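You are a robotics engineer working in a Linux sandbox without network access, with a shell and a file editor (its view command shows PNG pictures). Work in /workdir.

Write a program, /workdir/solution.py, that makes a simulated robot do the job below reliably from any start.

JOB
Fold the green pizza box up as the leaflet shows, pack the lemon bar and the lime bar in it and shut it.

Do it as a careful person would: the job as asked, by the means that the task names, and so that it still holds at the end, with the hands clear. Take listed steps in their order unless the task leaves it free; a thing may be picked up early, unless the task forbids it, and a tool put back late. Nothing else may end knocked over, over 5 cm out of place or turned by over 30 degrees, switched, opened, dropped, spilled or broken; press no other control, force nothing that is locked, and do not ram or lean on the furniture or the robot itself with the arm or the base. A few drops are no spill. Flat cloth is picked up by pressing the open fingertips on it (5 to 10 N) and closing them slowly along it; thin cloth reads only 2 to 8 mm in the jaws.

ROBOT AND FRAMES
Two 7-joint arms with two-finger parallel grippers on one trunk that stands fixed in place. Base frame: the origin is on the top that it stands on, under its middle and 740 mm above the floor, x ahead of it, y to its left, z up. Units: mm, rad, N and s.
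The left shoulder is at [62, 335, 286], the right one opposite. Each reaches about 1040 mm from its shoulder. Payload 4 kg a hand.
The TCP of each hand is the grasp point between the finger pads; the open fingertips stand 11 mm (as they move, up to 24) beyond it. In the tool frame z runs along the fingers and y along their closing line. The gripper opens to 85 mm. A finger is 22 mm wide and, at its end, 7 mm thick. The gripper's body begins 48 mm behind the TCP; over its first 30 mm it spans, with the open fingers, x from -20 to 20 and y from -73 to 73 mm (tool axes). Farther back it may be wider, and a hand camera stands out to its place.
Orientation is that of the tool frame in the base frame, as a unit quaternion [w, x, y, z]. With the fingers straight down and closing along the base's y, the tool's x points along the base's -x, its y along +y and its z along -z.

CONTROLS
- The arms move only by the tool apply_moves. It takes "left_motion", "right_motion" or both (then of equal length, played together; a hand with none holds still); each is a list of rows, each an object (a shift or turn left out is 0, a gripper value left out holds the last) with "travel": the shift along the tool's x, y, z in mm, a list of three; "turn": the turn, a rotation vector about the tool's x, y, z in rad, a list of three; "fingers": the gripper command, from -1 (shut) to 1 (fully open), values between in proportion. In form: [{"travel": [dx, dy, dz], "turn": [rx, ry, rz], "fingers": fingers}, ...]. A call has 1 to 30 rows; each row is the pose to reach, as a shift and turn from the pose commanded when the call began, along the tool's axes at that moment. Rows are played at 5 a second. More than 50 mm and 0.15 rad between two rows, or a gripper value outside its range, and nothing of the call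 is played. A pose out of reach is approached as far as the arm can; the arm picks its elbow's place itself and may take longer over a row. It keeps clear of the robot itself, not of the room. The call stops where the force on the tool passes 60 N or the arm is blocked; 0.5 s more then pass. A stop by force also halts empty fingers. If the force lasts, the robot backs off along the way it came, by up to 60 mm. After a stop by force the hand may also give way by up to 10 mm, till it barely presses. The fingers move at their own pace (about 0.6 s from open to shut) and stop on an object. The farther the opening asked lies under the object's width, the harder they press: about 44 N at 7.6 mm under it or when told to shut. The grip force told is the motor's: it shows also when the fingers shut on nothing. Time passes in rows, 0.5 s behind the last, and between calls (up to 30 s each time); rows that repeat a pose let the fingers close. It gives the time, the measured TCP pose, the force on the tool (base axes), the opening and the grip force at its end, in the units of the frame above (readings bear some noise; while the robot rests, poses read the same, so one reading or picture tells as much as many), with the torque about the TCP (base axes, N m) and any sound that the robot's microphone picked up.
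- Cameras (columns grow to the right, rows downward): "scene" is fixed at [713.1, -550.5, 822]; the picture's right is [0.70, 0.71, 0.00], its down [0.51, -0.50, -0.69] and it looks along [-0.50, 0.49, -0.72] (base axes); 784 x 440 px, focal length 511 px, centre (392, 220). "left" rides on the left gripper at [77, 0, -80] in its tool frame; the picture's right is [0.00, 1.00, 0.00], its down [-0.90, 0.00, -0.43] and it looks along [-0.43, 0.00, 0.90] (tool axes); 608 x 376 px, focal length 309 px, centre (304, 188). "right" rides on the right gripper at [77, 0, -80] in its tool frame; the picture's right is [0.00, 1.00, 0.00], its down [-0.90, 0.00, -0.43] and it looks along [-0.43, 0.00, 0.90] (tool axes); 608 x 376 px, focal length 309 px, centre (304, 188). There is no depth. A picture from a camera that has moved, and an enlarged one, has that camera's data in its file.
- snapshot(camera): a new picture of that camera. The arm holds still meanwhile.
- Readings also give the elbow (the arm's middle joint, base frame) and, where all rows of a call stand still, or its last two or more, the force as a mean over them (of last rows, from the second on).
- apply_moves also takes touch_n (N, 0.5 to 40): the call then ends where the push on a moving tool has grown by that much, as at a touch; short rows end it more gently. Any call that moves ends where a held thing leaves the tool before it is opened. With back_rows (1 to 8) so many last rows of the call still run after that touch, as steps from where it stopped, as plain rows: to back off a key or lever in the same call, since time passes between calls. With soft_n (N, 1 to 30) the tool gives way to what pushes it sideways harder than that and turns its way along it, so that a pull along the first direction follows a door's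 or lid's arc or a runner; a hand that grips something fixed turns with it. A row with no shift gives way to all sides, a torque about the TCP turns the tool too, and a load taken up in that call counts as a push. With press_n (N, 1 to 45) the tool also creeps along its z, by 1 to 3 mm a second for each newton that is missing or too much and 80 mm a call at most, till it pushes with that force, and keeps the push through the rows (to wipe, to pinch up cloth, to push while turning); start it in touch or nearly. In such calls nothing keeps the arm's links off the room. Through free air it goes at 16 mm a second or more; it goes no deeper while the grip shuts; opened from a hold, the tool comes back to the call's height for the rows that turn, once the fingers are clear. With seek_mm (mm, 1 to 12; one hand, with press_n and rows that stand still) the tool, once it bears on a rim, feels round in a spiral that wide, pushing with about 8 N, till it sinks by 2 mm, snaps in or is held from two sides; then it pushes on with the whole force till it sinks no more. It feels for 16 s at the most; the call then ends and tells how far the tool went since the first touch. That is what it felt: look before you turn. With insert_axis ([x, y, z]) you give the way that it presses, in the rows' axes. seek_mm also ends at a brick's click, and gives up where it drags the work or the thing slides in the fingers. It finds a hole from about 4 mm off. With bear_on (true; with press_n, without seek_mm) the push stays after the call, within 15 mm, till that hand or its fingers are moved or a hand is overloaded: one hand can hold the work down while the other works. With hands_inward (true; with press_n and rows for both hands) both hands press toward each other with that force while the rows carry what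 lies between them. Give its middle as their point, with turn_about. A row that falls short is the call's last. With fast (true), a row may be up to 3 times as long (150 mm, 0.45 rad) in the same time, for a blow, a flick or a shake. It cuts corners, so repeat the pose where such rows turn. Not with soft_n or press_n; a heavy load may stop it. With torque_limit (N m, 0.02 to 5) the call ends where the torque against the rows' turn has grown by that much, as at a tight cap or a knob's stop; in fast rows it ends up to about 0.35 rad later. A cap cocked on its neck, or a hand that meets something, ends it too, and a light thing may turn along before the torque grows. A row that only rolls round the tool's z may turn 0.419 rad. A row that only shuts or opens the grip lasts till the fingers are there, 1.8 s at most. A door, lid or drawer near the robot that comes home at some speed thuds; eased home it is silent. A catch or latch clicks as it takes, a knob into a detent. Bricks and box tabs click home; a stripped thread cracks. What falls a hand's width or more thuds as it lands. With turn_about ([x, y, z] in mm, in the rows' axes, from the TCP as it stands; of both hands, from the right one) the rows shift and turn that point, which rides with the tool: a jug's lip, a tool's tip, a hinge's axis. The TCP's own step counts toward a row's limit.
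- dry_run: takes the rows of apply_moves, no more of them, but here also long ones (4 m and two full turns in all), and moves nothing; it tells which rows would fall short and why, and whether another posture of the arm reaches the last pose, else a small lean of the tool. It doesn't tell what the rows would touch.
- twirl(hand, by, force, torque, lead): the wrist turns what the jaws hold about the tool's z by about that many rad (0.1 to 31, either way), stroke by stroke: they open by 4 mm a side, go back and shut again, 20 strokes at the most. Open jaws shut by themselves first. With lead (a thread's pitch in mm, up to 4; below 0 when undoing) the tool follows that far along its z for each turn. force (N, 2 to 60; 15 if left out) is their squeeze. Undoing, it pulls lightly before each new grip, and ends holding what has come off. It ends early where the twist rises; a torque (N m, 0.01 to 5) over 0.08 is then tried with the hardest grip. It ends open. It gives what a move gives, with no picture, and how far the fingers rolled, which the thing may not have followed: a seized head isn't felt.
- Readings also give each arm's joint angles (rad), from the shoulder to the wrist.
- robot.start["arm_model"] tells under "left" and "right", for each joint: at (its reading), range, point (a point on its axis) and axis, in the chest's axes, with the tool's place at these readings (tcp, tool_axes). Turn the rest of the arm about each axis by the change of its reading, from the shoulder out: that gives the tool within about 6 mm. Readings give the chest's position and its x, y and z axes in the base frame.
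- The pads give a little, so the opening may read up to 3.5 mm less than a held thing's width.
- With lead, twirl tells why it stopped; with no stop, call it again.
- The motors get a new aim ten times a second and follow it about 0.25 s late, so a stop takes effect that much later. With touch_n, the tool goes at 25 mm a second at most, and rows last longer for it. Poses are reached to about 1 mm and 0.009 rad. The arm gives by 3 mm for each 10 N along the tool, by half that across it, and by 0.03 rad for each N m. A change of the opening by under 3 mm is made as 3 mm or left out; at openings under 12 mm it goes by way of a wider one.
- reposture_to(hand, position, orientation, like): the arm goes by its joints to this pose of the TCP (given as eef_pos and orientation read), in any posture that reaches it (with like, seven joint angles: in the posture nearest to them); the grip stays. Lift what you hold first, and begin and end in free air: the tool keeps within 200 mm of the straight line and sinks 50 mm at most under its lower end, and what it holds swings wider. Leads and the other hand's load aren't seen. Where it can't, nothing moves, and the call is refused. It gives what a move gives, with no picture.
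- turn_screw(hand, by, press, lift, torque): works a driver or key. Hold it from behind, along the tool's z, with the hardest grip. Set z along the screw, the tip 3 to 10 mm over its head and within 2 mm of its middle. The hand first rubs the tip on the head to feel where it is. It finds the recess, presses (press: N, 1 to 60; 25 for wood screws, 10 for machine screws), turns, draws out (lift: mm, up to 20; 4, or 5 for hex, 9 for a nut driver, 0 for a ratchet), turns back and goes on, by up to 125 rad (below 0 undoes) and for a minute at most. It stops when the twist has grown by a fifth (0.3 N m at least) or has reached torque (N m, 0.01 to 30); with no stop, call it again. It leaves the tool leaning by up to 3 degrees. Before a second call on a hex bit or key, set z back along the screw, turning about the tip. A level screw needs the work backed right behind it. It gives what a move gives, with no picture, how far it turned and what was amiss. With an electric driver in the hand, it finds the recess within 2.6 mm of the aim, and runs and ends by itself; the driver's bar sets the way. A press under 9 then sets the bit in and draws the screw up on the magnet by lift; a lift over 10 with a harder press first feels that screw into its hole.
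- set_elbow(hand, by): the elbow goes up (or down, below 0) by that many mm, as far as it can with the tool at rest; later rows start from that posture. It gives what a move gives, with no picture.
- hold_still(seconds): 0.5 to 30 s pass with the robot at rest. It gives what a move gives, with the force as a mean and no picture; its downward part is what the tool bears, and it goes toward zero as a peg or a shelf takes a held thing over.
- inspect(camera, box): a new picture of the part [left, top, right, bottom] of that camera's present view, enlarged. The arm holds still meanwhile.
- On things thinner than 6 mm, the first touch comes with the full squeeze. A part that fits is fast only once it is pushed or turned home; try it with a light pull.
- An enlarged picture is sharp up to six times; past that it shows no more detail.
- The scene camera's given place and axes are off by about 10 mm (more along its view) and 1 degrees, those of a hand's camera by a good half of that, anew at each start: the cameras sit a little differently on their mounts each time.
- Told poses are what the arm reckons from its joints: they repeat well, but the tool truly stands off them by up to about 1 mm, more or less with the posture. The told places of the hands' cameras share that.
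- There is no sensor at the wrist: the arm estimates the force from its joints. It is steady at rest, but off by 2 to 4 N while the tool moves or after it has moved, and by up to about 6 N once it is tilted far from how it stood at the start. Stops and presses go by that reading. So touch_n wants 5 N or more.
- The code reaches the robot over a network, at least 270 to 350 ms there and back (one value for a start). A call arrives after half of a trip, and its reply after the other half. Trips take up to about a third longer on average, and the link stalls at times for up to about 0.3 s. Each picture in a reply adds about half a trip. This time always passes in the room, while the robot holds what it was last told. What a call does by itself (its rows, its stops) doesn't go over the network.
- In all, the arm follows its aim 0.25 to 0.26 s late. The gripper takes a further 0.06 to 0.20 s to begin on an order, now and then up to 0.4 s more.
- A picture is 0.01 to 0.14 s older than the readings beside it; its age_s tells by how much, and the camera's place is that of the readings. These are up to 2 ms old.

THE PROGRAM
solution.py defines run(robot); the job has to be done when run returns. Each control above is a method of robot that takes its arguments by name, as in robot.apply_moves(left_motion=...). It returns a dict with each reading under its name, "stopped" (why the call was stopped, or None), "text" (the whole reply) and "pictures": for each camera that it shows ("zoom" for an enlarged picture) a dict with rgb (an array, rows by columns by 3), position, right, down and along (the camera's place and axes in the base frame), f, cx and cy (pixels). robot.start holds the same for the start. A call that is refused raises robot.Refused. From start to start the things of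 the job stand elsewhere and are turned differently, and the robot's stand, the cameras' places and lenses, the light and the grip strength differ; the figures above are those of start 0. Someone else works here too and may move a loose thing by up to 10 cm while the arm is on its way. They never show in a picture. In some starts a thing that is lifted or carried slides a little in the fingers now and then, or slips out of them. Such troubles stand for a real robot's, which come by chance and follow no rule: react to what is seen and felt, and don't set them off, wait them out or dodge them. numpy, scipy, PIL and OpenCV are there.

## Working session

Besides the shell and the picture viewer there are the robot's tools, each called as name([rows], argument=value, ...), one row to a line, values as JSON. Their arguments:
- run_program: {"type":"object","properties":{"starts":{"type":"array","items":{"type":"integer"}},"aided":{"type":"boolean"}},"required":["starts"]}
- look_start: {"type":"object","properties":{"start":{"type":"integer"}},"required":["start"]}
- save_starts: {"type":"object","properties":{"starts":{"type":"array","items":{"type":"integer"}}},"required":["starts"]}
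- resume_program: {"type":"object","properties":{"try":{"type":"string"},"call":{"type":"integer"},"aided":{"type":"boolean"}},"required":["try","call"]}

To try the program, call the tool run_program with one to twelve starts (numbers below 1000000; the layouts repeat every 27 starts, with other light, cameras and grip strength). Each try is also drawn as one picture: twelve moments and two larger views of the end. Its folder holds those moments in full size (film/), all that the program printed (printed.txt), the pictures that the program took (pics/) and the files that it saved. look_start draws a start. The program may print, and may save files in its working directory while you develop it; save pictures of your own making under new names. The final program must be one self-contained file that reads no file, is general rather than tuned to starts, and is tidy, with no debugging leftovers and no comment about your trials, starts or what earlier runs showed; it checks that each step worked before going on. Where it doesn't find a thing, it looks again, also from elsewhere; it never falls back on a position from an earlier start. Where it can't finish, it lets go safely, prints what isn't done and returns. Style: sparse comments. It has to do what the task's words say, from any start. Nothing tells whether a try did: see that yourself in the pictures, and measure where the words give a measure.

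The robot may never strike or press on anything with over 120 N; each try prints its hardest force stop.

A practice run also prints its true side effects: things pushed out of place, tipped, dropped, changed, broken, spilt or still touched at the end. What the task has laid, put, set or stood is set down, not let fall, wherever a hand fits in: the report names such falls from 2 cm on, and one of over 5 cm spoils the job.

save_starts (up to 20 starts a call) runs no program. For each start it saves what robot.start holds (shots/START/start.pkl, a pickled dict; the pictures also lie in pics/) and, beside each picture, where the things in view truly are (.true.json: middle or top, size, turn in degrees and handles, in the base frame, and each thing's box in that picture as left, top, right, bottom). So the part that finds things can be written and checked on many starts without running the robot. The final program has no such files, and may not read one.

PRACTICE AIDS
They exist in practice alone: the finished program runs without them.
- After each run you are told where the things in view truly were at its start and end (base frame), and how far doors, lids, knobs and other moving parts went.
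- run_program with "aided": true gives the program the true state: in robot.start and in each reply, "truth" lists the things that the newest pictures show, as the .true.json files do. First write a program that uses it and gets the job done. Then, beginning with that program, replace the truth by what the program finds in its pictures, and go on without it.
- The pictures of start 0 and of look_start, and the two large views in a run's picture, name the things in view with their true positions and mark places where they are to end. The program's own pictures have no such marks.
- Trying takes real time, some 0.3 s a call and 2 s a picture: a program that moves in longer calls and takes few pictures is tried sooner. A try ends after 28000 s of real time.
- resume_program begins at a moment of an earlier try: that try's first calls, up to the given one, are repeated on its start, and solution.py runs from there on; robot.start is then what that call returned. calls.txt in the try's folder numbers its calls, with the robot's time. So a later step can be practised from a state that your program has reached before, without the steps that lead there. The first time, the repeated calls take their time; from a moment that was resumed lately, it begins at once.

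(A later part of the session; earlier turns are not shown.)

```bash
cd /workdir; cat src/b_vision.py; cat src/c_arms.py
```

```text
# ---------------------------------------------------------------- seeing

def robot_balls(reading, poses):
    balls = [(-5, 0, 25, 56), (-5, 0, 70, 45)] + [(x, 0, 83, 36) for x in range(-110, 51, 20)]
    balls += [(-5 - 0.29 * k, 0, 95 + 0.957 * k, 34) for k in range(0, 600, 25)]
    for h in HANDS:
        balls += [(60, 330 * SIDE[h], z, 54) for z in range(10, 290, 25)]
        hand = hand_balls(poses[h].w)
        balls += np.c_[hand[:, :3] @ poses[h].R.T + poses[h].p, hand[:, 3] + 3].tolist()
        chain = [shoulder(h), np.array(reading[h + "_elbow"], float), poses[h].p - WRIST * poses[h].R[:, 2]]
        balls += [(*c, 66) for a, b in zip(chain, chain[1:]) for c in along_edge(a, b, 30)]
    return np.array(balls, float)


class View:
    """A picture. mount holds the camera's own error: a shift and a turn in its axes."""

    def __init__(self, picture, mount, balls):
        self.told = np.array(picture["position"], float), np.array([picture[k] for k in ("right", "down", "along")], float)
        self.f, self.centre, self.mount = picture["f"], np.array([picture["cx"], picture["cy"]]) - 0.5, mount
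        self.rgb = cv2.GaussianBlur(np.asarray(picture["rgb"], np.float32), (0, 0), 0.7)
        r, g, b = np.moveaxis(self.rgb + 4, -1, 0)
        self.green = (g - r) / (g + r)
        self.card = (self.green > 0.13) & (g > 0.97 * b) & (b > 0.45 * g) & (g > 16)
        self.open = np.ones(g.shape, np.uint8)
        eye, axes = self.frame()
        ring = np.linspace(0, 360, 16, endpoint=False)
        for centre, radius in zip((balls[:, :3] - eye) @ axes.T, balls[:, 3]):
            far = norm(centre)
            if far > radius + 8 and centre[2] > 0:
                u = np.cross(centre, [0.6, 0.8, 0.01])
                u, v = u / norm(u), np.cross(centre / far, u / norm(u))
                rim = centre + np.multiply.outer(cos(ring), u) * radius * 1.05 + np.multiply.outer(sin(ring), v) * radius * 1.05
                uv = self.centre + self.f * rim[:, :2] / np.maximum(rim[:, 2:], 0.1 * far)
                cv2.fillConvexPoly(self.open, np.round(uv).astype(np.int32), 0)

    def frame(self, mount=None):
        mount = self.mount if mount is None else mount
        eye, axes = self.told
        return eye + mount[:3] @ axes, turn(mount[3:]) @ axes

    def project(self, P, mount=None):
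        eye, axes = self.frame(mount)
        d = (P - eye) @ axes.T
        return self.centre + self.f * d[..., :2] / np.maximum(d[..., 2:], 1e-3)

    def ground(self, uv, z=0.0):
        eye, axes = self.frame()
        rays = np.c_[(uv - self.centre) / self.f, np.ones(len(uv))] @ axes
        return eye + rays * ((z - eye[2]) / np.minimum(rays[:, 2:], -1e-3))

    def read(self, image, uv, smooth=False):
        """Values of an image at pixel places; 0 outside."""
        if smooth:
            return ndimage.map_coordinates(image, [uv[..., 1], uv[..., 0]], order=1)
        u, v = np.moveaxis(np.round(np.clip(uv, -2, 4000)).astype(int), -1, 0)
        within = (u >= 0) & (v >= 0) & (u < image.shape[1]) & (v < image.shape[0])
        return image[v * within, u * within] * within.reshape(within.shape + (1,) * (image.ndim - 2))


def covered(eye, P, moves, skip=None):
    """Whether the line from the eye to each point (box frame) meets a panel; past the point too with skip None."""
    hit = np.zeros(len(P), bool)
    for name, (R, t) in moves.items():
        a, b = (eye - t) @ R, (P - t) @ R
        k = (CARD / 2 - a[2]) / (b[:, 2] - a[2] + 1e-9)
        near = (k > 0) if skip is None else (k > 0) & ((1 - k) * norm(b - a) > skip)
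        hit |= near & inside(PANELS[name][1], a + (b - a) * k[:, None])
    return hit


class Rims:
    """Points along the panels' edges, with the directions along the edge and out of the panel."""

    def __init__(self):
        rows = []
        for i, (name, (_, outline)) in enumerate(PANELS.items()):
            joined = [o[[0, -1]] for parent, o in PANELS.values() if parent == name] + ([outline[[0, -1]]] if name != "floor" else [])
            for a, b in zip(outline, np.roll(outline, -1, 0)):
                along = (b - a) / norm(b - a)
                out = np.cross(along, UP)
                out = out if not inside(outline, (a + b) / 2 + 0.3 * out) else -out
                for p in along_edge(a, b, 7, 0.5) if norm(b - a) > 9 else []:
                    hinge = any(norm(p - c) + norm(p - d) < norm(c - d) + 0.05 for c, d in joined)
                    rows.append((i, hinge, *p, *along, *out))
        rows = np.array(rows)
        self.panel, self.hinge = rows[:, 0].astype(int), rows[:, 1] > 0
        self.p, self.along, self.out = rows[:, 2:5], rows[:, 5:8], rows[:, 8:]

    def posed(self, moves):
        R, t = (np.array([moves[name][k] for name in PANELS])[self.panel] for k in (0, 1))
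        p, along, out = (np.einsum("nij,nj->ni", R, v) for v in (self.p, self.along, self.out))
        return p + t, along, out, R[:, :, 2]


RIMS = Rims()


def edge_marks(view, spot, angles, reach):
    """Where the green ends in the picture, near the model's edges: indices, offsets, pixels, normals, and the edges tried."""
    moves = folded(angles)
    p, along, out, face = RIMS.posed(moves)
    eye = unplace(view.frame()[0], spot)
    ray = (p - eye) / norm(p - eye)[:, None]
    across = np.cross(along, ray)
    across *= (np.sign((across * out).sum(1)) / np.maximum(norm(across), 1e-6))[:, None]
    facing = (face * ray).sum(1)
    shift = CARD / 2 * np.where(RIMS.hinge[:, None], across, -np.sign(facing)[:, None] * face)
    q = p + shift
    pixel = norm(q - eye) / view.f
    cut_shows = ~RIMS.hinge & (-(out * ray).sum(1) * CARD > 1.3 * pixel)
    usable = (abs(facing) > 0.2) & (abs((along * ray).sum(1)) < 0.9) & ~covered(eye, q - 2 * across, moves, 9)
    usable &= cut_shows | ~(covered(eye, q + 3 * across, moves) | covered(eye, q + (3 + 2 * pixel)[:, None] * across, moves))
    uv = view.project(place(q, spot))
    t = view.project(place(q + along, spot)) - uv
    t /= np.maximum(norm(t), 1e-6)[:, None]
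    normal = t[:, ::-1] * [1, -1]
    normal *= np.sign(((view.project(place(q + across, spot)) - uv) * normal).sum(1))[:, None]
    steps = np.arange(-reach - 2, reach + 2.1, 0.5)
    line = uv[:, None] + steps[:, None] * normal[:, None]
    tried = np.flatnonzero(usable & view.read(view.open, line[:, ::4]).all(1))
    line, t = line[tried], t[tried, None]
    level = np.mean([view.read(view.rgb[..., 1] - view.rgb[..., 0], line + k * t, True) for k in (-1.5, 0, 1.5)], 0)
    green = np.mean([view.read(view.green, line + k * t, True) for k in (-1.5, 0, 1.5)], 0)
    fall = level[:, 3:-5] - level[:, 5:-3]
    ends = (green[:, :-8] > 0.12) & (green[:, 5:-3:].clip(max=green[:, 7:-1]) < 0.6 * green[:, :-8])
    score = fall * ends * (1 - 0.4 * abs(steps[4:-4]) / reach)
    k, rows = score[:, 1:-1].argmax(1) + 1, np.arange(len(tried))
    a, b, c = fall[rows, k - 1], fall[rows, k], fall[rows, k + 1]
    found = (score[rows, k] > 2) & (b >= np.maximum(a, c))
    offset = steps[4:-4][k] + 0.25 * (a - c) / np.minimum(a - 2 * b + c, -1e-6)
    marks = uv[tried] + offset[:, None] * normal[tried]
    return tried[found], shift[tried][found], marks[found], normal[tried][found], tried


class Fit(NamedTuple):
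    spot: np.ndarray
    angles: dict
    share: float
    doubt: float
    seen: dict


def fit_box(views, spot, angles, loose=(), mounts=(), reaches=(10, 5, 3, 2)):
    """Draws the model's edges onto those in the pictures, by moving it, turning the loose hinges and mending the mounts."""
    loose, start = list(loose), np.r_[spot, [angles.get(name, 0) for name in loose], np.ravel(mounts)]
    spread = np.r_[60, 60, 20, [25] * len(loose), [6, 6, 6, 0.6, 0.6, 0.6] * len(mounts)]
    n, x = 3 + len(loose), start.copy()

    def misses(x):
        p = RIMS.posed(folded({**angles, **dict(zip(loose, x[3:n]))}))[0]
        mended = {id(m): x[n + 6 * i:n + 6 * i + 6] for i, m in enumerate(mounts)}
        return np.concatenate([((v.project(place(p[i] + shift, x[:3]), mended.get(id(v.mount))) - uv) * normal).sum(1)
                               for v, (i, shift, uv, normal, _) in zip(views, marks)])

    for reach in reaches:
        marks = [edge_marks(v, x[:3], {**angles, **dict(zip(loose, x[3:n]))}, reach) for v in views]
        for _ in range(4):
            miss = misses(x)
            J = np.stack([(misses(x + d) - miss) / 0.01 for d in np.eye(len(x)) * 0.01], 1)
            weight = 1 / (1 + (miss / (0.25 * reach)) ** 2) ** 2 / 4
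            H = J.T @ (J * weight[:, None]) + np.diag(spread ** -2.0)
            x = x - np.linalg.solve(H, J.T @ (weight * miss) + (x - start) / spread ** 2)
        for i, m in enumerate(mounts):
            m[:] = x[n + 6 * i:n + 6 * i + 6]
    good = np.concatenate([m[0] for m in marks])[abs(misses(x)) < 1.2]
    tried = np.concatenate([m[4] for m in marks])
    sigma = np.sqrt(np.diag(np.linalg.inv(H)))
    free_edge = ~RIMS.hinge
    seen = {name: (int(((RIMS.panel == i) & free_edge)[good].sum()), int(((RIMS.panel == i) & free_edge)[tried].sum())) for i, name in enumerate(PANELS)}
    return Fit(x[:3], {**angles, **dict(zip(loose, x[3:n]))}, len(good) / max(len(tried), 1), norm(sigma[:3] * [1, 1, 2]), seen)


def search_box(views, spot, angles, span, swing):
    """The place near spot where the model covers the most green."""
    points = box_points(angles, 28)
    evidence = [cv2.blur(np.float32(v.open * (2.0 * v.card - 1)), (5, 5)) for v in views]
    for shifts, turns in (np.arange(-span, span + 1, 14), np.arange(-swing, swing + 1, 6)), (np.arange(-12, 13, 3), np.arange(-4.5, 5, 1.5)):
        spots = spot + np.array(list(itertools.product(shifts, shifts, turns)), float)
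        P = place_all(points, spots).astype(np.float32)
        score = sum(v.read(e, v.project(P)).mean(1) for v, e in zip(views, evidence))
        spot = spots[score.argmax()]
    return spot, score.max()


def find_blank(views):
    cells = np.mgrid[-300:700:8, -800:900:8, 3:4].transpose(1, 2, 0, 3)[:, :, :, 0].astype(float)
    votes = sum(v.read(v.open * (2.0 * v.card - 0.6), v.project(cells)) for v in views)
    labels, count = ndimage.label(ndimage.binary_opening(votes > 0, iterations=2))
    if not count:
        return None
    blob = cells[labels == np.bincount(labels.ravel())[1:].argmax() + 1][:, :2]
    long_way = angle_of(*np.linalg.eigh(np.cov(blob.T))[1][:, 1])
    fits = []
    for a in (long_way - 90, long_way + 90):
        spot, _ = search_box(views, np.r_[place([0, -60, 0], (*blob.mean(0), a))[:2], a], {}, 84, 18)
        fits.append(fit_box(views, spot, {}, reaches=(12, 8, 8)))
    best = max(fits, key=lambda fit: sum(good for good, _ in fit.seen.values()))
    return np.r_[best.spot[:2], wrap(best.spot[2])]


# ---------------------------------------------------------------- moving the arms

class Arms:
    def __init__(self, robot, room):
        self.robot, self.room, self.last = robot, room, robot.start
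        self.aim = {h: self.pose(h) for h in HANDS}
        self.heard = ""

    def pose(self, hand):
        w, x, y, z = self.last[hand + "_orientation"]
        return Pose(np.array(self.last[hand + "_eef_pos"], float), Rotation.from_quat([x, y, z, w]).as_matrix(), min(85, self.width(hand)))

    def width(self, hand):
        return self.last[hand + "_gripper_width"]

    def force(self, hand):
        return np.array(self.last[hand + "_contact_force"], float)

    def settle(self, hands):
        for h in hands:
            self.aim[h] = self.pose(h).opened(self.aim[h].w)

    def take(self, reply):
        self.last = reply
        self.heard += " ".join(line for line in reply["text"].split("\n") if line.startswith("heard"))

    def play(self, rows, carrying=False, **options):
        """Plays rows of poses; gives why it stopped early, or None."""
        n = max(map(len, rows.values()))
        rows = {h: r + r[-1:] * (n - len(r)) for h, r in rows.items()}
        for _ in range(n // 30 + 12):
            motion = {}
            for h, r in rows.items():
                p, R, _ = self.aim[h]
                motion[h + "_motion"] = [{"travel": ((q.p - p) @ R).tolist(), "turn": np.radians(turn_of(R.T @ q.R)).tolist(),
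                                          "fingers": float(np.clip(q.w / 42.5 - 1, -1, 1))} for q in r[:30]]
            self.take(self.robot.apply_moves(**motion, **options))
            why = self.last["stopped"]
            row = re.search(r"row (\d+)", why or "")
            done = int(row.group(1)) if row else min(30, len(rows[h]))
            for h, r in rows.items():
                self.aim[h] = r[done - 1]
            if "out of reach" in self.last["text"]:
                self.settle(rows)
                raise Trouble("a pose was out of reach")
            if why:
                self.settle(HANDS)
                if "held thing" not in why or carrying:
                    return why
                lead = {h: between([self.aim[h], r[done - 1]], 30) for h, r in rows.items()}
                n = max(map(len, lead.values()))
                rows = {h: lead[h] + lead[h][-1:] * (n - len(lead[h])) + r[done:] for h, r in rows.items()}
                continue
            rows = {h: r[30:] for h, r in rows.items()}
            if not rows[h]:
                return None
        return "stopped too often"

    def move(self, hand, way, step=30, **options):
        """Straight lines through the poses, at step mm a row."""
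        return self.play({hand: between([self.aim[hand], *way], step)}, **options)

    def must(self, hand, way, step=30):
        why = self.move(hand, way, step)
        if why:
            raise Trouble(why)

    def grip(self, hand, w):
        self.play({hand: [self.aim[hand].opened(w)] * 3})

    def wait(self, seconds):
        self.take(self.robot.hold_still(seconds=seconds))

    def reposture(self, hand, pose):
        x, y, z, w = Rotation.from_matrix(pose.R).as_quat().tolist()
        self.take(self.robot.reposture_to(hand=hand, position=pose.p.tolist(), orientation=[w, x, y, z],
                                          like=joints_for(hand, pose).tolist()))
        self.aim[hand] = pose.opened(self.aim[hand].w)
        if self.last["stopped"]:
            self.settle(HANDS)
            raise Trouble(self.last["stopped"])

    def sweep(self, hand, a, b, bulge=0.0):
        """Rows round the shoulder that keep the last joint within its range."""
        def polar(q):
            _, wrist, roll, _ = arm_shape(hand, q.p, q.R)
            d = wrist - shoulder(hand)
            return np.r_[angle_of(d[0], d[1]), norm(d[:2]), q.p[2], roll, stance(q.R)[1]]

        def pose_at(k):
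            bearing, out, z, roll, *lean = start + (end - start) * k
            out += bulge * sin(180 * k)
            R = tool(bearing + roll, lean)
            p = shoulder(hand) + out * np.array([cos(bearing), sin(bearing), 0]) + WRIST * R[:, 2]
            return Pose(np.r_[p[:2], z], R, b.w)

        start, end = polar(a), polar(b)
        coarse = [pose_at(k) for k in np.linspace(0, 1, 5)]
        n = 4 * max(max(norm(v.p - u.p) / 42, norm(turn_of(u.R.T @ v.R)) / 7.6) for u, v in zip(coarse, coarse[1:]))
        n = max(1, int(np.ceil(n)))
        return [pose_at(k / n) for k in range(1, n + 1)]
```

```bash
cd /workdir; cat dv.py; cat t1.py; cat src/t_survey.py
```

```text
import pickle,json,glob,time,sys
exec(''.join(open(f).read() for f in sorted(glob.glob('src/[a-z]_*.py'))))
np.set_printoptions(precision=2,suppress=True,linewidth=200)
def rpose(last,h):
    w,x,y,z=last[h+'_orientation']; return Pose(np.array(last[h+'_eef_pos'],float),Rotation.from_quat([x,y,z,w]).as_matrix(),min(85,last[h+'_gripper_width']))
def load(n,run='061'):
    S=pickle.load(open(f'runs/{run}_start{n}/survey.pkl','rb')); M={h:np.zeros(6) for h in HANDS}
    V=[View(s['pic'],M[s['hand']],robot_balls(s['last'],{h:rpose(s['last'],h) for h in HANDS})) for s in S]
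    T={}
    for s in S:
        for t in s['truth'] or []: T[t['name']]=t
    return V,M,T
def draw(v,spot,angles,reach=3,k=2):
    im=v.rgb.copy(); im*=min(3,110/im.mean()); im[v.open==0]*=.6; im=cv2.resize(im.clip(0,255).astype('u1'),None,fx=k,fy=k,interpolation=cv2.INTER_CUBIC)
    i,shift,uv,nrm,tried=edge_marks(v,spot,angles,reach); p=RIMS.posed(folded(angles))[0]
    for q in v.project(place(p[tried],spot)): cv2.circle(im,tuple(np.round((q+.5)*k).astype(int).tolist()),1,(255,0,0),-1)
    for q in uv: cv2.circle(im,tuple(np.round((q+.5)*k).astype(int).tolist()),1,(255,255,0),-1)
    return im
STARTS=[0,5,7,15,21,41,50,47,38]
exec(open('dv.py').read())
res={}
for n in STARTS:
    V,M,T=load(n); t=time.time(); s=find_blank(V[:8]); t1=time.time()-t
    b=T['green pizza box']; tr=np.r_[b['centre'][:2],b['yaw']]
    f=fit_box(V[:8],s,{},mounts=list(M.values()),reaches=(12,8,5,3,2,2)); e8=f.spot-tr; m8=np.r_[M['left'],M['right']]
    f=fit_box(V,f.spot,{},mounts=list(M.values()),reaches=(5,3,2,2))
    print(n,f'{t1:.1f} {time.time()-t-t1:.1f}',s-tr,e8,f.spot-tr,round(f.share,2),round(f.doubt,2),M['left'],M['right'],np.abs(m8-np.r_[M['left'],M['right']]).max().round(1))
    res[n]=(f.spot,M)
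    if n in (0,5): cv2.imwrite(f'v/f{n}.png',draw(V[1 if n==0 else 2],f.spot,{})[...,::-1])
pickle.dump(res,open('cal.pkl','wb'))
cv2.imwrite('v/m.png',np.vstack([cv2.imread(f'v/f{n}.png') for n in (0,5)]))
```

```bash
cd /workdir; cat lib0.py; cat t_survey.py
```

```text
import numpy as np, cv2, time
from scipy.spatial.transform import Rotation as Rot
from PIL import Image
np.set_printoptions(precision=1,suppress=True,linewidth=200)
HANDS=('left','right')
rad=np.radians
def unit(v):
    v=np.asarray(v,float); return v/np.linalg.norm(v)
def rv(v): return Rot.from_rotvec(v).as_matrix()
def rz(a): return rv([0,0,a])
def qmat(q): return Rot.from_quat([q[1],q[2],q[3],q[0]]).as_matrix()
def matq(R):
    q=Rot.from_matrix(R).as_quat(); return [float(q[3]),*map(float,q[:3])]
def logR(R): return Rot.from_matrix(R).as_rotvec()
def tipz(w):
    y=37-(85-w)/2
    return 11+np.sqrt(57.5**2-y*y)-44
def tool(xdir,lean=(0,0)):
    """fingers down, tool x at heading xdir (deg); wrist leaning toward the vector lean (its length in deg)"""
    a=rad(xdir); x=np.array([np.cos(a),np.sin(a),0]); z=np.array([0,0,-1.])
    R=np.stack([x,np.cross(z,x),z],1)
    return rv(rad(np.array([-lean[1],lean[0],0.])))@R
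class Kin:
    def __init__(s,start,h):
        m=1 if h=='left' else -1
        s.at=np.zeros(7); s.lim=np.array([3.054,2.199,3.054,2.53,3.054,2.042,3.054])[:,None]*[-1,1]; s.lim[3,0]=.035
        s.pt=np.array([[60.1,y*m,z] for y,z in ((330,157.6),(335.4,285.9),(341.8,496.3),(335.4,706.7),(329,915.1),(328.8,1021),(328.7,1188.5))])
        s.ax=np.array([[0,0,-m],[0,1,0],[0,0,m],[0,1,0],[0,0,m],[0,1,0],[0,0,m]],float)
        s.tcp=np.array([60.1,328.7*m,1330.5]); s.R=np.diag([-1.,-1,1])
    def fk(s,q):
        R=np.eye(3); t=np.zeros(3); P=[];A=[]
        rs=Rot.from_rotvec(s.ax*(q-s.at)[:,None]).as_matrix()
        for i in range(7):
            P.append(R@s.pt[i]+t); A.append(R@s.ax[i])
            t=t+R@(s.pt[i]-rs[i]@s.pt[i]); R=R@rs[i]
        return R@s.tcp+t,R@s.R,np.array(P),np.array(A)
    def ik(s,p,R,q,n=60,margin=.05):
        q=np.array(q,float)
        for _ in range(n):
            pp,RR,P,A=s.fk(q)
            e=np.r_[(p-pp)/300,logR(R@RR.T)]
            if np.abs(e).max()<1e-3: return q,True
            J=np.vstack([np.cross(A,pp-P).T/300,A.T])
            dq=J.T@np.linalg.solve(J@J.T+.003*np.eye(6),e)
            dq*=min(1,.3/np.abs(dq).max())
            q=np.clip(q+dq,s.lim[:,0]+margin,s.lim[:,1]-margin)
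        return q,False
    def seed(s,p,R,swivel=0):
        """elbow-up posture for a pose"""
        best=None
        W=p-310*R[:,2]; S=s.pt[1]; az=np.arctan2(W[1]-S[1],W[0]-S[0])
        _,_,P,A=s.fk(s.at)
        sg=np.sign(s.ax[0][2])
        for sgn in (1,-1):
            for q7 in (-2,0,2):
                q,ok=s.ik(p,R,[sgn*az+swivel,.6,0,2.2,0,.4,q7],100)
                if ok:
                    E=s.fk(q)[2][3]; c=-E[2]+20*np.abs(q[[2,4]]).sum()
                    if best is None or c<best[0]: best=c,q
        return None if best is None else best[1]
class Short(Exception): pass
class Bot:
    def __init__(s,robot):
        s.r=robot; s.last=robot.start; s.cmd={}; s.grip={}
        for h in HANDS:
            s.cmd[h]=s.pose(h); s.grip[h]=min(85,s.last[h+'_gripper_width'])
        s.kin={h:Kin(robot.start,h) for h in HANDS}; s.n=0; s.verbose=True; s.seen={}; s.truth=robot.start.get('truth'); s.angles()
    def pose(s,h): return np.array(s.last[h+'_eef_pos'],float),qmat(s.last[h+'_orientation'])
    def force(s,h): return np.array(s.last[h+'_contact_force'],float)
    def rows(s,h,path):
        p0,R0=s.cmd[h]
        return [dict(travel=(R0.T@(p-p0)).tolist(),turn=logR(R0.T@R).tolist(),fingers=float(np.clip(w/42.5-1,-1,1))) for p,R,w in path]
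    def play(s,paths,tag='',**kw):
        n=max(len(v) for v in paths.values())
        paths={h:v+[v[-1]]*(n-len(v)) for h,v in paths.items()}
        for i in range(0,n,30):
            part={h:v[i:i+30] for h,v in paths.items()}
            s.last=s.r.apply_moves(**{h+'_motion':s.rows(h,v) for h,v in part.items()},**kw)
            for h,v in part.items():
                s.cmd[h]=v[-1][:2]; s.grip[h]=v[-1][2]
            s.log(tag,part)
            if s.last['stopped'] or kw or 'out of reach' in s.last['text']:
                for h in (HANDS if s.last['stopped'] else part): s.cmd[h]=s.pose(h)
            if 'out of reach' in s.last['text']:
                print({h:(s.last[h+'_joint angles'],s.last[h+'_elbow']) for h in HANDS}); raise Short()
            if s.last['stopped']: return False
        return True
    def log(s,tag,hands):
        if not s.verbose: return
        extra=[l for l in s.last['text'].split('\n') if l and not l.startswith(('time','left_','right_','chest','pictures','left joints','right joints','stopped in','stops so'))]
        if tag in ('','down','free','touch','edge0','to','over') and not s.last['stopped'] and not extra:
            s.truth=s.last.get('truth'); return s.angles()
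        t=f"[{s.last['time']:.0f}] {tag}"
        for h in HANDS:
            p,R=s.pose(h)
            I=lambda v:' '.join(str(int(round(x))) for x in v)
            t+=f" |{h[0].upper()}"+(f" e({I(p-s.cmd[h][0])}) w{s.last[h+'_gripper_width']:.0f}" if h in hands else '')+f" F({I(s.force(h))})"
        if s.last['stopped']: t+=' STOP '+str(s.last['stopped'])[11:75]
        extra=[l for l in s.last['text'].split('\n') if not l.startswith(('time','left_','right_','chest','pictures','left joints','right joints','stopped in','stops so'))]
        print(t,*extra)
        s.truth=s.last.get('truth'); s.angles()
    def line(s,h,way,v=30,om=.14):
        p0,R0=s.cmd[h]; w0=s.grip[h]; out=[]
        for it in way:
            p,R,w=(list(it)+[None,None])[:3]
            p=p0 if p is None else np.array(p,float); R=R0 if R is None else R; w=w0 if w is None else w
            d=logR(R0.T@R)
            n=max(1,int(np.ceil(max(np.linalg.norm(p-p0)/v,np.linalg.norm(d)/om)-1e-6)))
            out+=[(p0+(p-p0)*k/n,R0@rv(d*k/n),w) for k in range(1,n+1)]
            p0,R0,w0=p,R,w
        return out
    def go(s,tag='',v=30,left=None,right=None,**kw):
        return s.play({h:s.line(h,w,v) for h,w in (('left',left),('right',right)) if w},tag,**kw)
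    def stage(s,h,p,R,w=None):
        q=s.kin[h].seed(np.array(p,float),R)
        print('stage',h,None if q is None else np.round(q,2).tolist())
        s.last=s.r.reposture_to(hand=h,position=list(map(float,p)),orientation=matq(R),like=q.tolist())
        s.cmd[h]=(np.array(p,float),R); s.log('stage',[h])
        print('   q',s.last[h+'_joint angles'],s.last[h+'_elbow'])
    def snap(s,cam,name=None,box=None):
        r=s.r.inspect(camera=cam,box=[int(b) for b in box]) if box is not None else s.r.snapshot(camera=cam)
        p=r['pictures']['zoom' if box is not None else cam]
        s.truth=r.get('truth')
        return p
    def zoom(s,P,half=130):
        c=s.scene=s.r.start['pictures'].get('scene') or getattr(s,'scene',None) or s.snap('scene')
        uv,z=proj(c,P); k=half*c['f']/z
        p=s.snap('scene',box=np.clip([uv[0]-k*1.78,uv[1]-k,uv[0]+k*1.78,uv[1]+k],0,[784,440,784,440]))
        s.angles(); return p
    def angles(s):
        if not s.truth: return
        out=[]
        for t in s.truth:
            n=t['name']
            if 'inside' in n or not ('green pizza' in n or n.endswith(' bar')): continue
            k=''.join(w[0] for w in n[16:].split()).upper() if 'now' in t else n[-9:]
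            v=f"{t['now']+0.01:.0f}" if 'now' in t else f"{[int(x) for x in t['centre']]}y{t['yaw']:.0f}"+(f"t{t['tilt']}" if t.get('tilt') else '')
            if n=='green pizza box': s.tbox=(np.array(t['centre'][:2]),t['yaw'])
            if s.seen.get(k,'0')!=v: out.append(k+'='+v)
            s.seen[k]=v
        if out: print('      T:',' '.join(out))
    def W(s,X,Y,z=0):
        c,a=s.box; return np.r_[c,0]+rz(rad(a))@[X,Y,z]
    def T(s,head,lean=(0,0)):
        return rz(rad(s.box[1]))@tool(head,lean)
    def at(s,X,Y,z,R,w=0,off=(0,0)):
        """pose with the tip point (tool offsets off) over X,Y and the lowest pad corner at height z"""
        t=tipz(w); C=np.array([[x,y,t] for x in(-11,11) for y in(-w/2-6.5,w/2+6.5)])@R.T
        p=s.W(X,Y)-R@[off[0],off[1],t]; p[2]=z-C[:,2].min()
        return p,R,w
def proj(p,P):
    d=np.asarray(P,float)-np.array(p['position'])
    z=d@np.array(p['along'])
    return np.stack([p['cx']+p['f']*(d@np.array(p['right']))/z,p['cy']+p['f']*(d@np.array(p['down']))/z],-1),z

def campose(C,xdir):
    """tool pose with the camera at C looking straight down"""
    R=tool(xdir)@rv([0,np.arctan2(.4329,.9014),0])
    return np.array(C,float)-R@[77,0,-80],R
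def edge_path(P,L,top=45,d=9,tip=-1.5):
    """P(u,z): pose with the pushing edge u outside the hinge at height z"""
    way=[P(L+6,10),P(L+6,tip),P(L-d,tip),P(L-d,tip)]
    for a in range(10,top+1,9):
        a=rad(a); r=L-d*(1-.35*a)
        way.append(P(r*np.cos(a),r*np.sin(a)+tip+.5))
    return way+[P(L+3,L*np.sin(a)-3),P(L+3,4)]
def fold_path(P,r,a0,a1,step=12):
    n=int(np.ceil((a1-a0)/step))
    return [P(r*np.cos(a)+1.5*np.sin(a),max(4,1.5+r*np.sin(a)-1.5*np.cos(a))) for a in rad(np.linspace(a0,a1,n+1))]
def hold(b,h,X,Y,R,F=38,w=0):
    b.go('hold0',**{h:[b.at(X,Y,9,R,w)]}); f0=b.force(h)[2]
    z=-8
    b.go('hold1',v=5,**{h:[b.at(X,Y,z,R,w)]}); f=b.force(h)[2]-f0
    z=3-(3-z)*min(1.8,F/max(f,1))
    b.go('hold2',v=5,**{h:[b.at(X,Y,z,R,w)]})
def edge(b,h,P,L,F=12,top=30,tip=0.2):
    b.go('touch',v=6,**{h:[P(L-16,8),P(L-16,-1.5)]})
    tip=b.pose(h)[0][2]-P(L-16,2.6)[0][2]+tip
    b.go('edge0',v=8,**{h:[P(L-16,6),P(L+5,6),P(L+5,tip)]}); f0=b.force(h)
    n=unit(P(1,0)[0]-P(0,0)[0]); d=6
    for _ in range(3):
        b.go('edge1',v=6,**{h:[P(L-d,tip)]}); f=(b.force(h)-f0)@n
        if f>F-3: break
        d+=min(6,(F-f)/1.5)
    d+=max(0,(F-f)/1.5)
    way=[]
    for a in np.linspace(0,rad(top),4)[1:]:
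        way.append(P((L-d)*np.cos(a),(L-d)*np.sin(a)+tip))
    b.go('lift',v=12,**{h:way+[P(L+5,L*np.sin(a)-3),P(L+5,tip)]})
    return [P(L-d,tip),P(L-d-1,6),P(L-d-4,12),P(L-d-9,19)]
def sync(b):
    for h in HANDS: b.cmd[h]=b.pose(h)
def wait(b,t):
    b.last=b.r.hold_still(seconds=t); b.log('wait%g'%t,[])
def ear_path(b,sx,sy,R,top=150,z=18,rho=38,a0=-15):
    way=[]
    for th in np.r_[a0,np.arange(0,top,15),top]:
        t=rad(th); d=np.array([-np.sin(t),np.cos(t)]); n=np.array([np.cos(t),np.sin(t)])
        c=np.array([81,78])+rho*d+(1.5+11*abs(n[0])+12*abs(n[1]))*n
        way.append(b.at(sx*c[0],sy*c[1],z,R))
    return way
def up(p,dz): return (p[0]+[0,0,dz],)+tuple(p[1:])
def straddle(b,u,z,lam,w,side=0,X=0):
    R=rz(rad(b.box[1]))@rv([rad(lam),0,0])@tool(180,(side,0))
    return b.W(X,-81.5-u,z+11*abs(np.sin(rad(side))))-R@[0,-w/2,tipz(w)],R,w
def insist(b,tag,v,h,way,o,depth=8):
    for _ in range(3):
        if b.go(tag,v=v,**{h:way}): return
        b.go('repress',v=5,**{o:[(b.cmd[o][0]-[0,0,depth],)]}); way=way[-1:]
def bear(b,h,F=30):
    b.last=b.r.apply_moves(**{h+'_motion':[dict(travel=[0,0,0])]*5},press_n=F,bear_on=True); b.cmd[h]=b.pose(h); b.log('bear',[h])
def insist(b,tag,v,h,way,o):
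    for _ in range(3):
        if b.go(tag,v=v,**{h:way}): return
        if b.force(o)[2]<15: bear(b,o)
        way=way[-1:]
        if 'limit' in str(b.last['stopped']): raise Short()
def press(b,h,X,Y,R,F=35):
    b.go('down',**{h:[b.at(X,Y,70,R),b.at(X,Y,9,R)]}); b.go('down',v=5,**{h:[b.at(X,Y,-3,R)]}); bear(b,h,F)
def free(b,h,dz=66):
    b.go('free',**{h:[(b.cmd[h][0]+[0,0,dz],)]}); b.cmd[h]=(b.pose(h)[0],b.cmd[h][1])
def cage(b,u,z,lam,w,side=0,X=0):
    """inner finger's tip edge at (u,z)"""
    R=rz(rad(b.box[1]))@rv([rad(lam),0,0])@tool(0,(side,0))
    return b.W(X,-81.5-u,z+11*abs(np.sin(rad(side))))-R@[0,-w/2,tipz(w)],R,w

import pickle
def run(robot):
    A=Arms(robot,None); out=[]
    box=None
    for t in robot.start['truth']:
        if t['name']=='green pizza box': box=t
    def shot(tag,hands=HANDS):
        for h in hands:
            r=robot.snapshot(camera=h)
            out.append(dict(tag=tag,hand=h,pic=r['pictures'][h],last={k:v for k,v in A.last.items() if k not in('pictures','truth')},truth=r.get('truth')))
        E=[np.linalg.norm(arm_shape(h,A.aim[h].p,A.aim[h].R)[0]-A.last[h+'_elbow']) for h in HANDS]
        log.append(f"{tag} t{A.last['time']:.0f} elbow err {np.round(E)} q {A.last['left_joint angles']} model {np.round(joints_for('left',A.aim['left']),2)} err {[np.round(A.pose(h).p-A.aim[h].p,1).tolist() for h in HANDS]}")
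    log=[]
    V=[((140,180,500),180),((400,150,520),-90),((330,200,460),0),((250,430,480),90)]
    P=lambda h,k:lens_at(np.array(V[k][0])*[1,SIDE[h],1],V[k][1]*SIDE[h])
    try:
        A.play({h:between([A.aim[h],A.aim[h].raised(420-A.aim[h].p[2]).opened(0)],45) for h in HANDS})
        for h in sorted(HANDS,key=lambda h:-SIDE[h]*A.aim[h].p[1]): A.reposture(h,P(h,0))
        shot('v0')
        for k in (1,2,3):
            A.play({h:A.sweep(h,A.aim[h],P(h,k)) for h in HANDS}); shot(f'v{k}')
        c=box['centre']; s=(c[0],c[1],box['yaw']); m=place([0,60,0],s); m[0]=max(m[0],150)
        for h in HANDS:
            home=P(h,3)
            for hd,z in ((0,410),(-90*SIDE[h],410),(170*-SIDE[h],430)):
                q=lens_at([m[0]+(60 if hd==0 else 0),m[1],z],hd)
                if arm_shape(h,q.p,q.R)[3]<5 or ball_gap(balls_of([q])[0][0],hand_balls(0)[:,3],balls_of([A.aim[OTHER[h]]])[0][0],hand_balls(0)[:,3])<30: log.append(f'skip {h} {hd}'); continue
                try:
                    A.play({h:A.sweep(h,A.aim[h],q)}); shot(f'c{hd}',[h])
                except Trouble: log.append(A.last['text'][-300:])
            A.play({h:A.sweep(h,A.aim[h],home)})
    finally:
        pickle.dump(out,open('survey.pkl','wb')); open('log.txt','w').write('\n'.join(log)+'\n'+A.last['text'])
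```

```bash
cd /workdir; for f in e17 e18 e19 e24 e25 e30 e31; do echo "## $f"; cat $f.py; done
```

```text
## e17
def run(robot):
    b=Bot(robot); b.snap('scene'); b.angles(); b.box=b.tbox
    b.go(left=[(None,None,0)],right=[(None,None,0)])
    cfg=(('right','left',-1,b.T(180),b.T(0,(12,0))),('left','right',1,b.T(0),b.T(180,(-10,0))))
    for h,o,sx,R,H in cfg:
        P=lambda u,z:b.at(sx*(76.5+u),0,z,R,0,(-11,0))
        b.go(**{h:[P(57,70),P(57,20)]})
        press(b,o,-45*sx,0,H,38)
        way=edge(b,h,P,51)
        b.go('fold',v=8,**{h:way+fold_path(P,42,40,162 if sx<0 else 170)}); wait(b,5)
        b.go('back',v=20,**{h:[P(-15,48),P(22,48)]})
        if sx<0:
            b.go('fold',v=12,**{h:fold_path(P,42,80,162)}); wait(b,5)
            b.go('back',v=20,**{h:[P(-15,48),P(22,48)]})
        wait(b,5)
        b.go(**{h:[P(22,70)]})
        free(b,o)
## e18
def run(robot):
    b=Bot(robot); b.snap('scene'); b.angles(); b.box=b.tbox
    cfg=(('right','left',-1,b.T(180),b.T(0,(12,0))),('left','right',1,b.T(0),b.T(180,(-10,0))))
    for h,o,sx,R,H in cfg[::-1]:
        b.go(**{h:[b.at(sx*100,0,70,R)]})
        press(b,o,-45*sx,0,H,15)
        for sy in (-1,1):
            Rr={(1,1):b.T(0,(0,-15)),(1,-1):b.T(70)}.get((sx,sy),b.T(180,(-12,0)))
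            way=ear_path(b,sx,sy,Rr)
            pre=[ear_path(b,sx,sy,Rr,a0=a)[0] for a in (-55,-35)]
            b.go('sweep',v=12,**{h:[up(pre[0],45)]+pre+way}); wait(b,3)
            b.go('out',v=15,**{h:way[:6:-1]+[up(way[6],45)]})
        P=lambda u,z:b.at(sx*(76.5+u),0,z,R,0,(-11,0))
        b.go('repush',v=15,**{h:[P(20,63),P(20,35),P(0.5,35),P(0.5,35),P(20,35),P(20,70)]})
        free(b,o)
    H=b.T(90,(-10,0)); F=b.T(90)
    P=lambda u,z:b.at(0,-81.5-u,z,F,0,(11,0))
    b.go('to',left=[b.at(0,-130,80,b.T(45)),P(112,70),P(112,20)])
    press(b,'right',0,62,H,38)
    way=edge(b,'left',lambda u,z:P(u+58.3,z),48.2)
    b.go('set',v=8,left=way[:3]+[P(92,22),P(84,36),P(112,30),P(112,1)])
    b.go('curl',v=8,left=[P(104,1),P(99,14),P(91,32),P(78,50),P(62,63),P(45,66),P(30,54),P(15,42)]); wait(b,2)
    b.go('back',v=20,left=[P(40,60),P(90,55),P(90,1)]); f0=b.force('left')
    n=unit(P(1,0)[0]-P(0,0)[0]); u=56
    for _ in range(3):
        b.go('crease',v=8,left=[P(u,1)]); f=(b.force('left')-f0)@n
        if f>6: break
        u-=4
    b.go('raise',v=8,left=[P(u*np.cos(a),u*np.sin(a)*.8+1) for a in rad([10,20,30,42,55])]+[P(15,33),P(4,33)]); wait(b,4)
    S=lambda u,z,lam,w:straddle(b,u,z,lam,w,-16)
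    b.go('turn',left=[P(30,33),P(70,45),S(85,80,0,50),S(80,43,36,50)])
    b.zoom(b.W(0,-60,30))
    G=lambda v,*way:insist(b,'roll',v,'left',list(way),'right')
    G(10,S(30,41,42,46),S(6,40,42,45))
    G(6,S(5,40,30,39))
    G(6,S(4,40,20,35))
    G(4,S(4,39,10,32))
    G(4,S(4,33,0,26))
    b.zoom(b.W(0,-60,30))
    G(4,S(3,26,0,20))
    G(4,S(3,22,0,15))
    G(4,S(2,20,0,9),(None,),(None,))
    b.zoom(b.W(0,-60,30))
    G(4,S(0,17,0,4),(None,),(None,))
    G(10,S(12,17,0,32),(None,),(None,))
    G(10,S(12,80,0,32))
    b.zoom(b.W(0,-60,30))
## e19
def run(robot):
    b=Bot(robot); b.snap('scene'); b.angles(); b.box=b.tbox
    R=b.T(0); sx=1
    b.go(right=[b.at(-70,0,90,b.T(180,(-10,0)))])
    b.go(left=[b.at(100,0,75,R)])
    press(b,'right',-45,0,b.T(180,(-10,0)),25)
    P=lambda u,z:b.at(sx*(76.5+u),0,z,R,0,(-11,0))
    b.go('repush',v=15,left=[P(20,63),P(20,35),P(0.5,35),P(0.5,35),P(20,35),P(20,70)])
    free(b,'right')
    b.box=b.tbox
    H=b.T(90,(-10,0)); F=b.T(90)
    P=lambda u,z:b.at(0,-81.5-u,z,F,0,(11,0))
    b.go('to',left=[b.at(0,-130,80,b.T(45)),P(112,70),P(112,20)])
    press(b,'right',0,62,H,38)
    way=edge(b,'left',lambda u,z:P(u+58.3,z),48.2)
    b.go('set',v=8,left=way[:3]+[P(92,22),P(84,36),P(112,30),P(112,1)])
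    b.go('curl',v=8,left=[P(104,1),P(99,14),P(91,32),P(78,50),P(62,63),P(45,66),P(30,54),P(15,42)]); wait(b,2)
    b.go('back',v=20,left=[P(40,60),P(90,55),P(90,1)]); f0=b.force('left')
    n=unit(P(1,0)[0]-P(0,0)[0]); u=56
    for _ in range(3):
        b.go('crease',v=8,left=[P(u,1)]); f=(b.force('left')-f0)@n
        if f>6: break
        u-=4
    b.go('raise',v=8,left=[P(u*np.cos(a),u*np.sin(a)*.8+1) for a in rad([10,20,30,42,55])]+[P(15,33),P(4,33)]); wait(b,4)
    b.box=b.tbox
    S=lambda u,z,lam,w:straddle(b,u,z,lam,w,-16)
    b.go('turn',left=[P(30,33),P(70,45),S(85,80,0,50),S(80,43,36,50)])
    b.zoom(b.W(0,-60,30))
    G=lambda v,*way:insist(b,'roll',v,'left',list(way),'right')
    G(10,S(30,41,42,46),S(6,40,42,45))
    G(6,S(5,40,30,39))
    G(6,S(4,40,20,35))
    G(4,S(4,39,10,32))
    G(4,S(4,33,0,26))
    b.zoom(b.W(0,-60,30))
    G(4,S(3,26,0,20))
    G(4,S(3,22,0,15))
    G(4,S(2,20,0,9),(None,),(None,))
    b.zoom(b.W(0,-60,30))
    G(4,S(0,17,0,4),(None,),(None,))
    G(10,S(12,17,0,32),(None,),(None,))
    G(10,S(12,80,0,32))
    b.zoom(b.W(0,-60,30))
## e24
def run(robot):
    b=Bot(robot); b.snap('scene'); b.angles(); b.box=b.tbox
    F=b.T(90); G=b.T(180)
    Q=lambda d,a,z=0:b.at(-72-d,-81.5-92*np.cos(rad(a)),z+92*np.sin(rad(a)),G,0,(-11,0))
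    b.go('to',left=[b.at(60,-150,80,b.T(45)),b.at(-20,-170,80,b.T(120)),Q(8,0,60)])
    press(b,'right',0,-10,b.T(90,(-10,0)),38)
    b.go('touch',v=6,left=[Q(-16,0,10),Q(-16,0,-1.5)])
    tip=b.pose('left')[0][2]-Q(-16,0,2.6)[0][2]+.2
    b.go('edge0',v=8,left=[Q(-16,0,6),Q(5,0,6),Q(5,0,tip)])
    b.go('edge1',v=6,left=[Q(-4,0,tip)])
    b.go('lift',v=10,left=[Q(-5,10),Q(-5,20)])
    b.go('lift',v=12,left=[Q(-5,35),Q(-5,50)]); wait(b,1)
    b.go('off',v=20,left=[Q(8,50),Q(8,50,40)])
    free(b,'right',10); b.box=b.tbox
    press(b,'right',0,55,b.T(90,(-10,0)),35)
    P=lambda u,z:b.at(0,-81.5-u,z,F,0,(11,0))
    b.go('to',left=[b.at(-60,-215,100,b.T(120)),P(115,80),P(115,25)])
    b.go('raise',v=10,left=[P(108*np.cos(a),80*np.sin(a)) for a in rad([25,35,45,55,65,75,85])]+[P(1.5,80)])
    for A in ([15,30],[45,60],[75,90]):
        b.go('wt',v=6,left=[P(-1.5*np.cos(a)-28*np.sin(a),52.5+28*np.cos(a)-1.5*np.sin(a)) for a in rad(A)])
    b.go('slide',v=8,left=[P(-49,51)])
    O=lambda u,z:P(u-22,z)
    for A,r in (([15,30],22),([45,60],26),([70,80],30)):
        b.go('iw',v=6,left=[O(-7.3-r*np.cos(a)+1.5*np.sin(a),52.5-r*np.sin(a)-1.5*np.cos(a)) for a in rad(A)])
    b.go('home',v=4,left=[O(-4,21)])
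    b.go('home',v=4,left=[O(0,21)])
    b.go('off',v=10,left=[O(-20,21),O(-20,70)])
## e25
def run(robot):
    b=Bot(robot); b.snap('scene'); b.angles(); b.box=b.tbox
    F=b.T(270)
    free(b,'right',20); b.box=b.tbox
    press(b,'right',-30,60,b.T(90,(-10,0)),35)
    P=lambda u,z:b.at(20,-81.5-u,z,F,0,(-11,0))
    b.go('to',left=[b.at(-60,-215,100,b.T(220)),P(115,80),P(115,20)])
    b.go('raise',v=10,left=[P(108*np.cos(a),80*np.sin(a)) for a in rad([20,35,45,55,65,75,85])]+[P(1.5,80)])
    b.go('wt',v=6,left=[P(-1.5*np.cos(a)-28*np.sin(a),52.5+28*np.cos(a)-1.5*np.sin(a)) for a in rad([15,30,45,60,75,90])])
    b.go('slide',v=8,left=[P(-49,51)])
    O=lambda u,z:P(u-22,z)
    for A,r in (([15,30],22),([45,60],26),([70,80],30)):
        b.go('iw',v=6,left=[O(-7.3-r*np.cos(a)+1.5*np.sin(a),52.5-r*np.sin(a)-1.5*np.cos(a)) for a in rad(A)])
    b.go('home',v=4,left=[O(-4,21)])
    b.go('home',v=4,left=[O(0,21)])
    b.go('off',v=10,left=[O(-20,21),O(-20,70)])
## e30
def run(robot):
    b=Bot(robot); b.snap('scene'); b.angles(); b.box=b.tbox
    bear(b,'right',35)
    S=lambda u,z,lam,w,side=0:cage(b,u-w*np.cos(rad(lam)),z+w*np.sin(rad(lam)),lam,w,side,35)
    b.go('turn',left=[(b.cmd['left'][0]+[0,0,30],),b.at(20,-130,110,b.T(180)),b.at(20,-130,110,b.T(90)),S(75,90,0,50,-14),S(70,43,30,50,-14)])
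    G=lambda tag,v,*way:insist(b,tag,v,'left',list(way),'right')
    G('roll',10,S(30,41,30,48,-14),S(6,40,30,45,-8))
    G('roll',6,S(4,40,25,39,-6),S(3,40,20,35,-4))
    G('roll',4,S(3,39,10,32))
    G('roll',4,S(3,33,0,26))
    G('roll',4,S(3,29,0,20))
    G('roll',4,S(2,28,0,15))
    G('roll',4,S(2,28,0,9),(None,),(None,))
    free(b,'right',70)
    R=b.T(180,(-16,0))
    b.go('to',right=[b.at(-60,20,80,b.T(135,(-16,0))),b.at(-62,-20,80,R),b.at(-56,-78,70,R)])
    for z in (54,50,46,42):
        b.go('top',v=4,right=[b.at(-56,-78,z,R)])
    G('open',10,S(3,28,0,14),(None,),(None,))
    G('open',10,S(12,28,0,32),(None,),(None,))
    b.go('up',right=[b.at(-56,-78,70,R),b.at(-70,0,90,R)])
    G('up',10,S(12,80,0,32))
## e31
def run(robot):
    b=Bot(robot); b.snap('scene'); b.angles(); b.box=b.tbox
    S=lambda u,z,lam,w,side=0:cage(b,u-w*np.cos(rad(lam)),z+w*np.sin(rad(lam)),lam,w,side,35)
    G=lambda tag,v,*way:b.go(tag,v=v,left=list(way))
    G('in',10,S(12,20,0,32))
    G('pinch',10,S(1.5,20,0,12),(None,),(None,))
    G('pinch',10,S(0,20,0,7),(None,),(None,))
    R=b.T(180,(-16,0))
    b.go('to',right=[b.at(-62,-20,80,R),b.at(-56,-78,70,R)])
    for z in (54,50,46,42):
        b.go('top',v=4,right=[b.at(-56,-78,z,R)])
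    G('pinch',10,S(-3,20,0,0),(None,),(None,))
    G('open',10,S(3,20,0,14),(None,),(None,))
    G('open',10,S(12,20,0,32),(None,),(None,))
    b.go('up',right=[b.at(-56,-78,70,R),b.at(-70,0,90,R)])
    G('up',10,S(12,80,0,32))
    print(b.last['text'])
```

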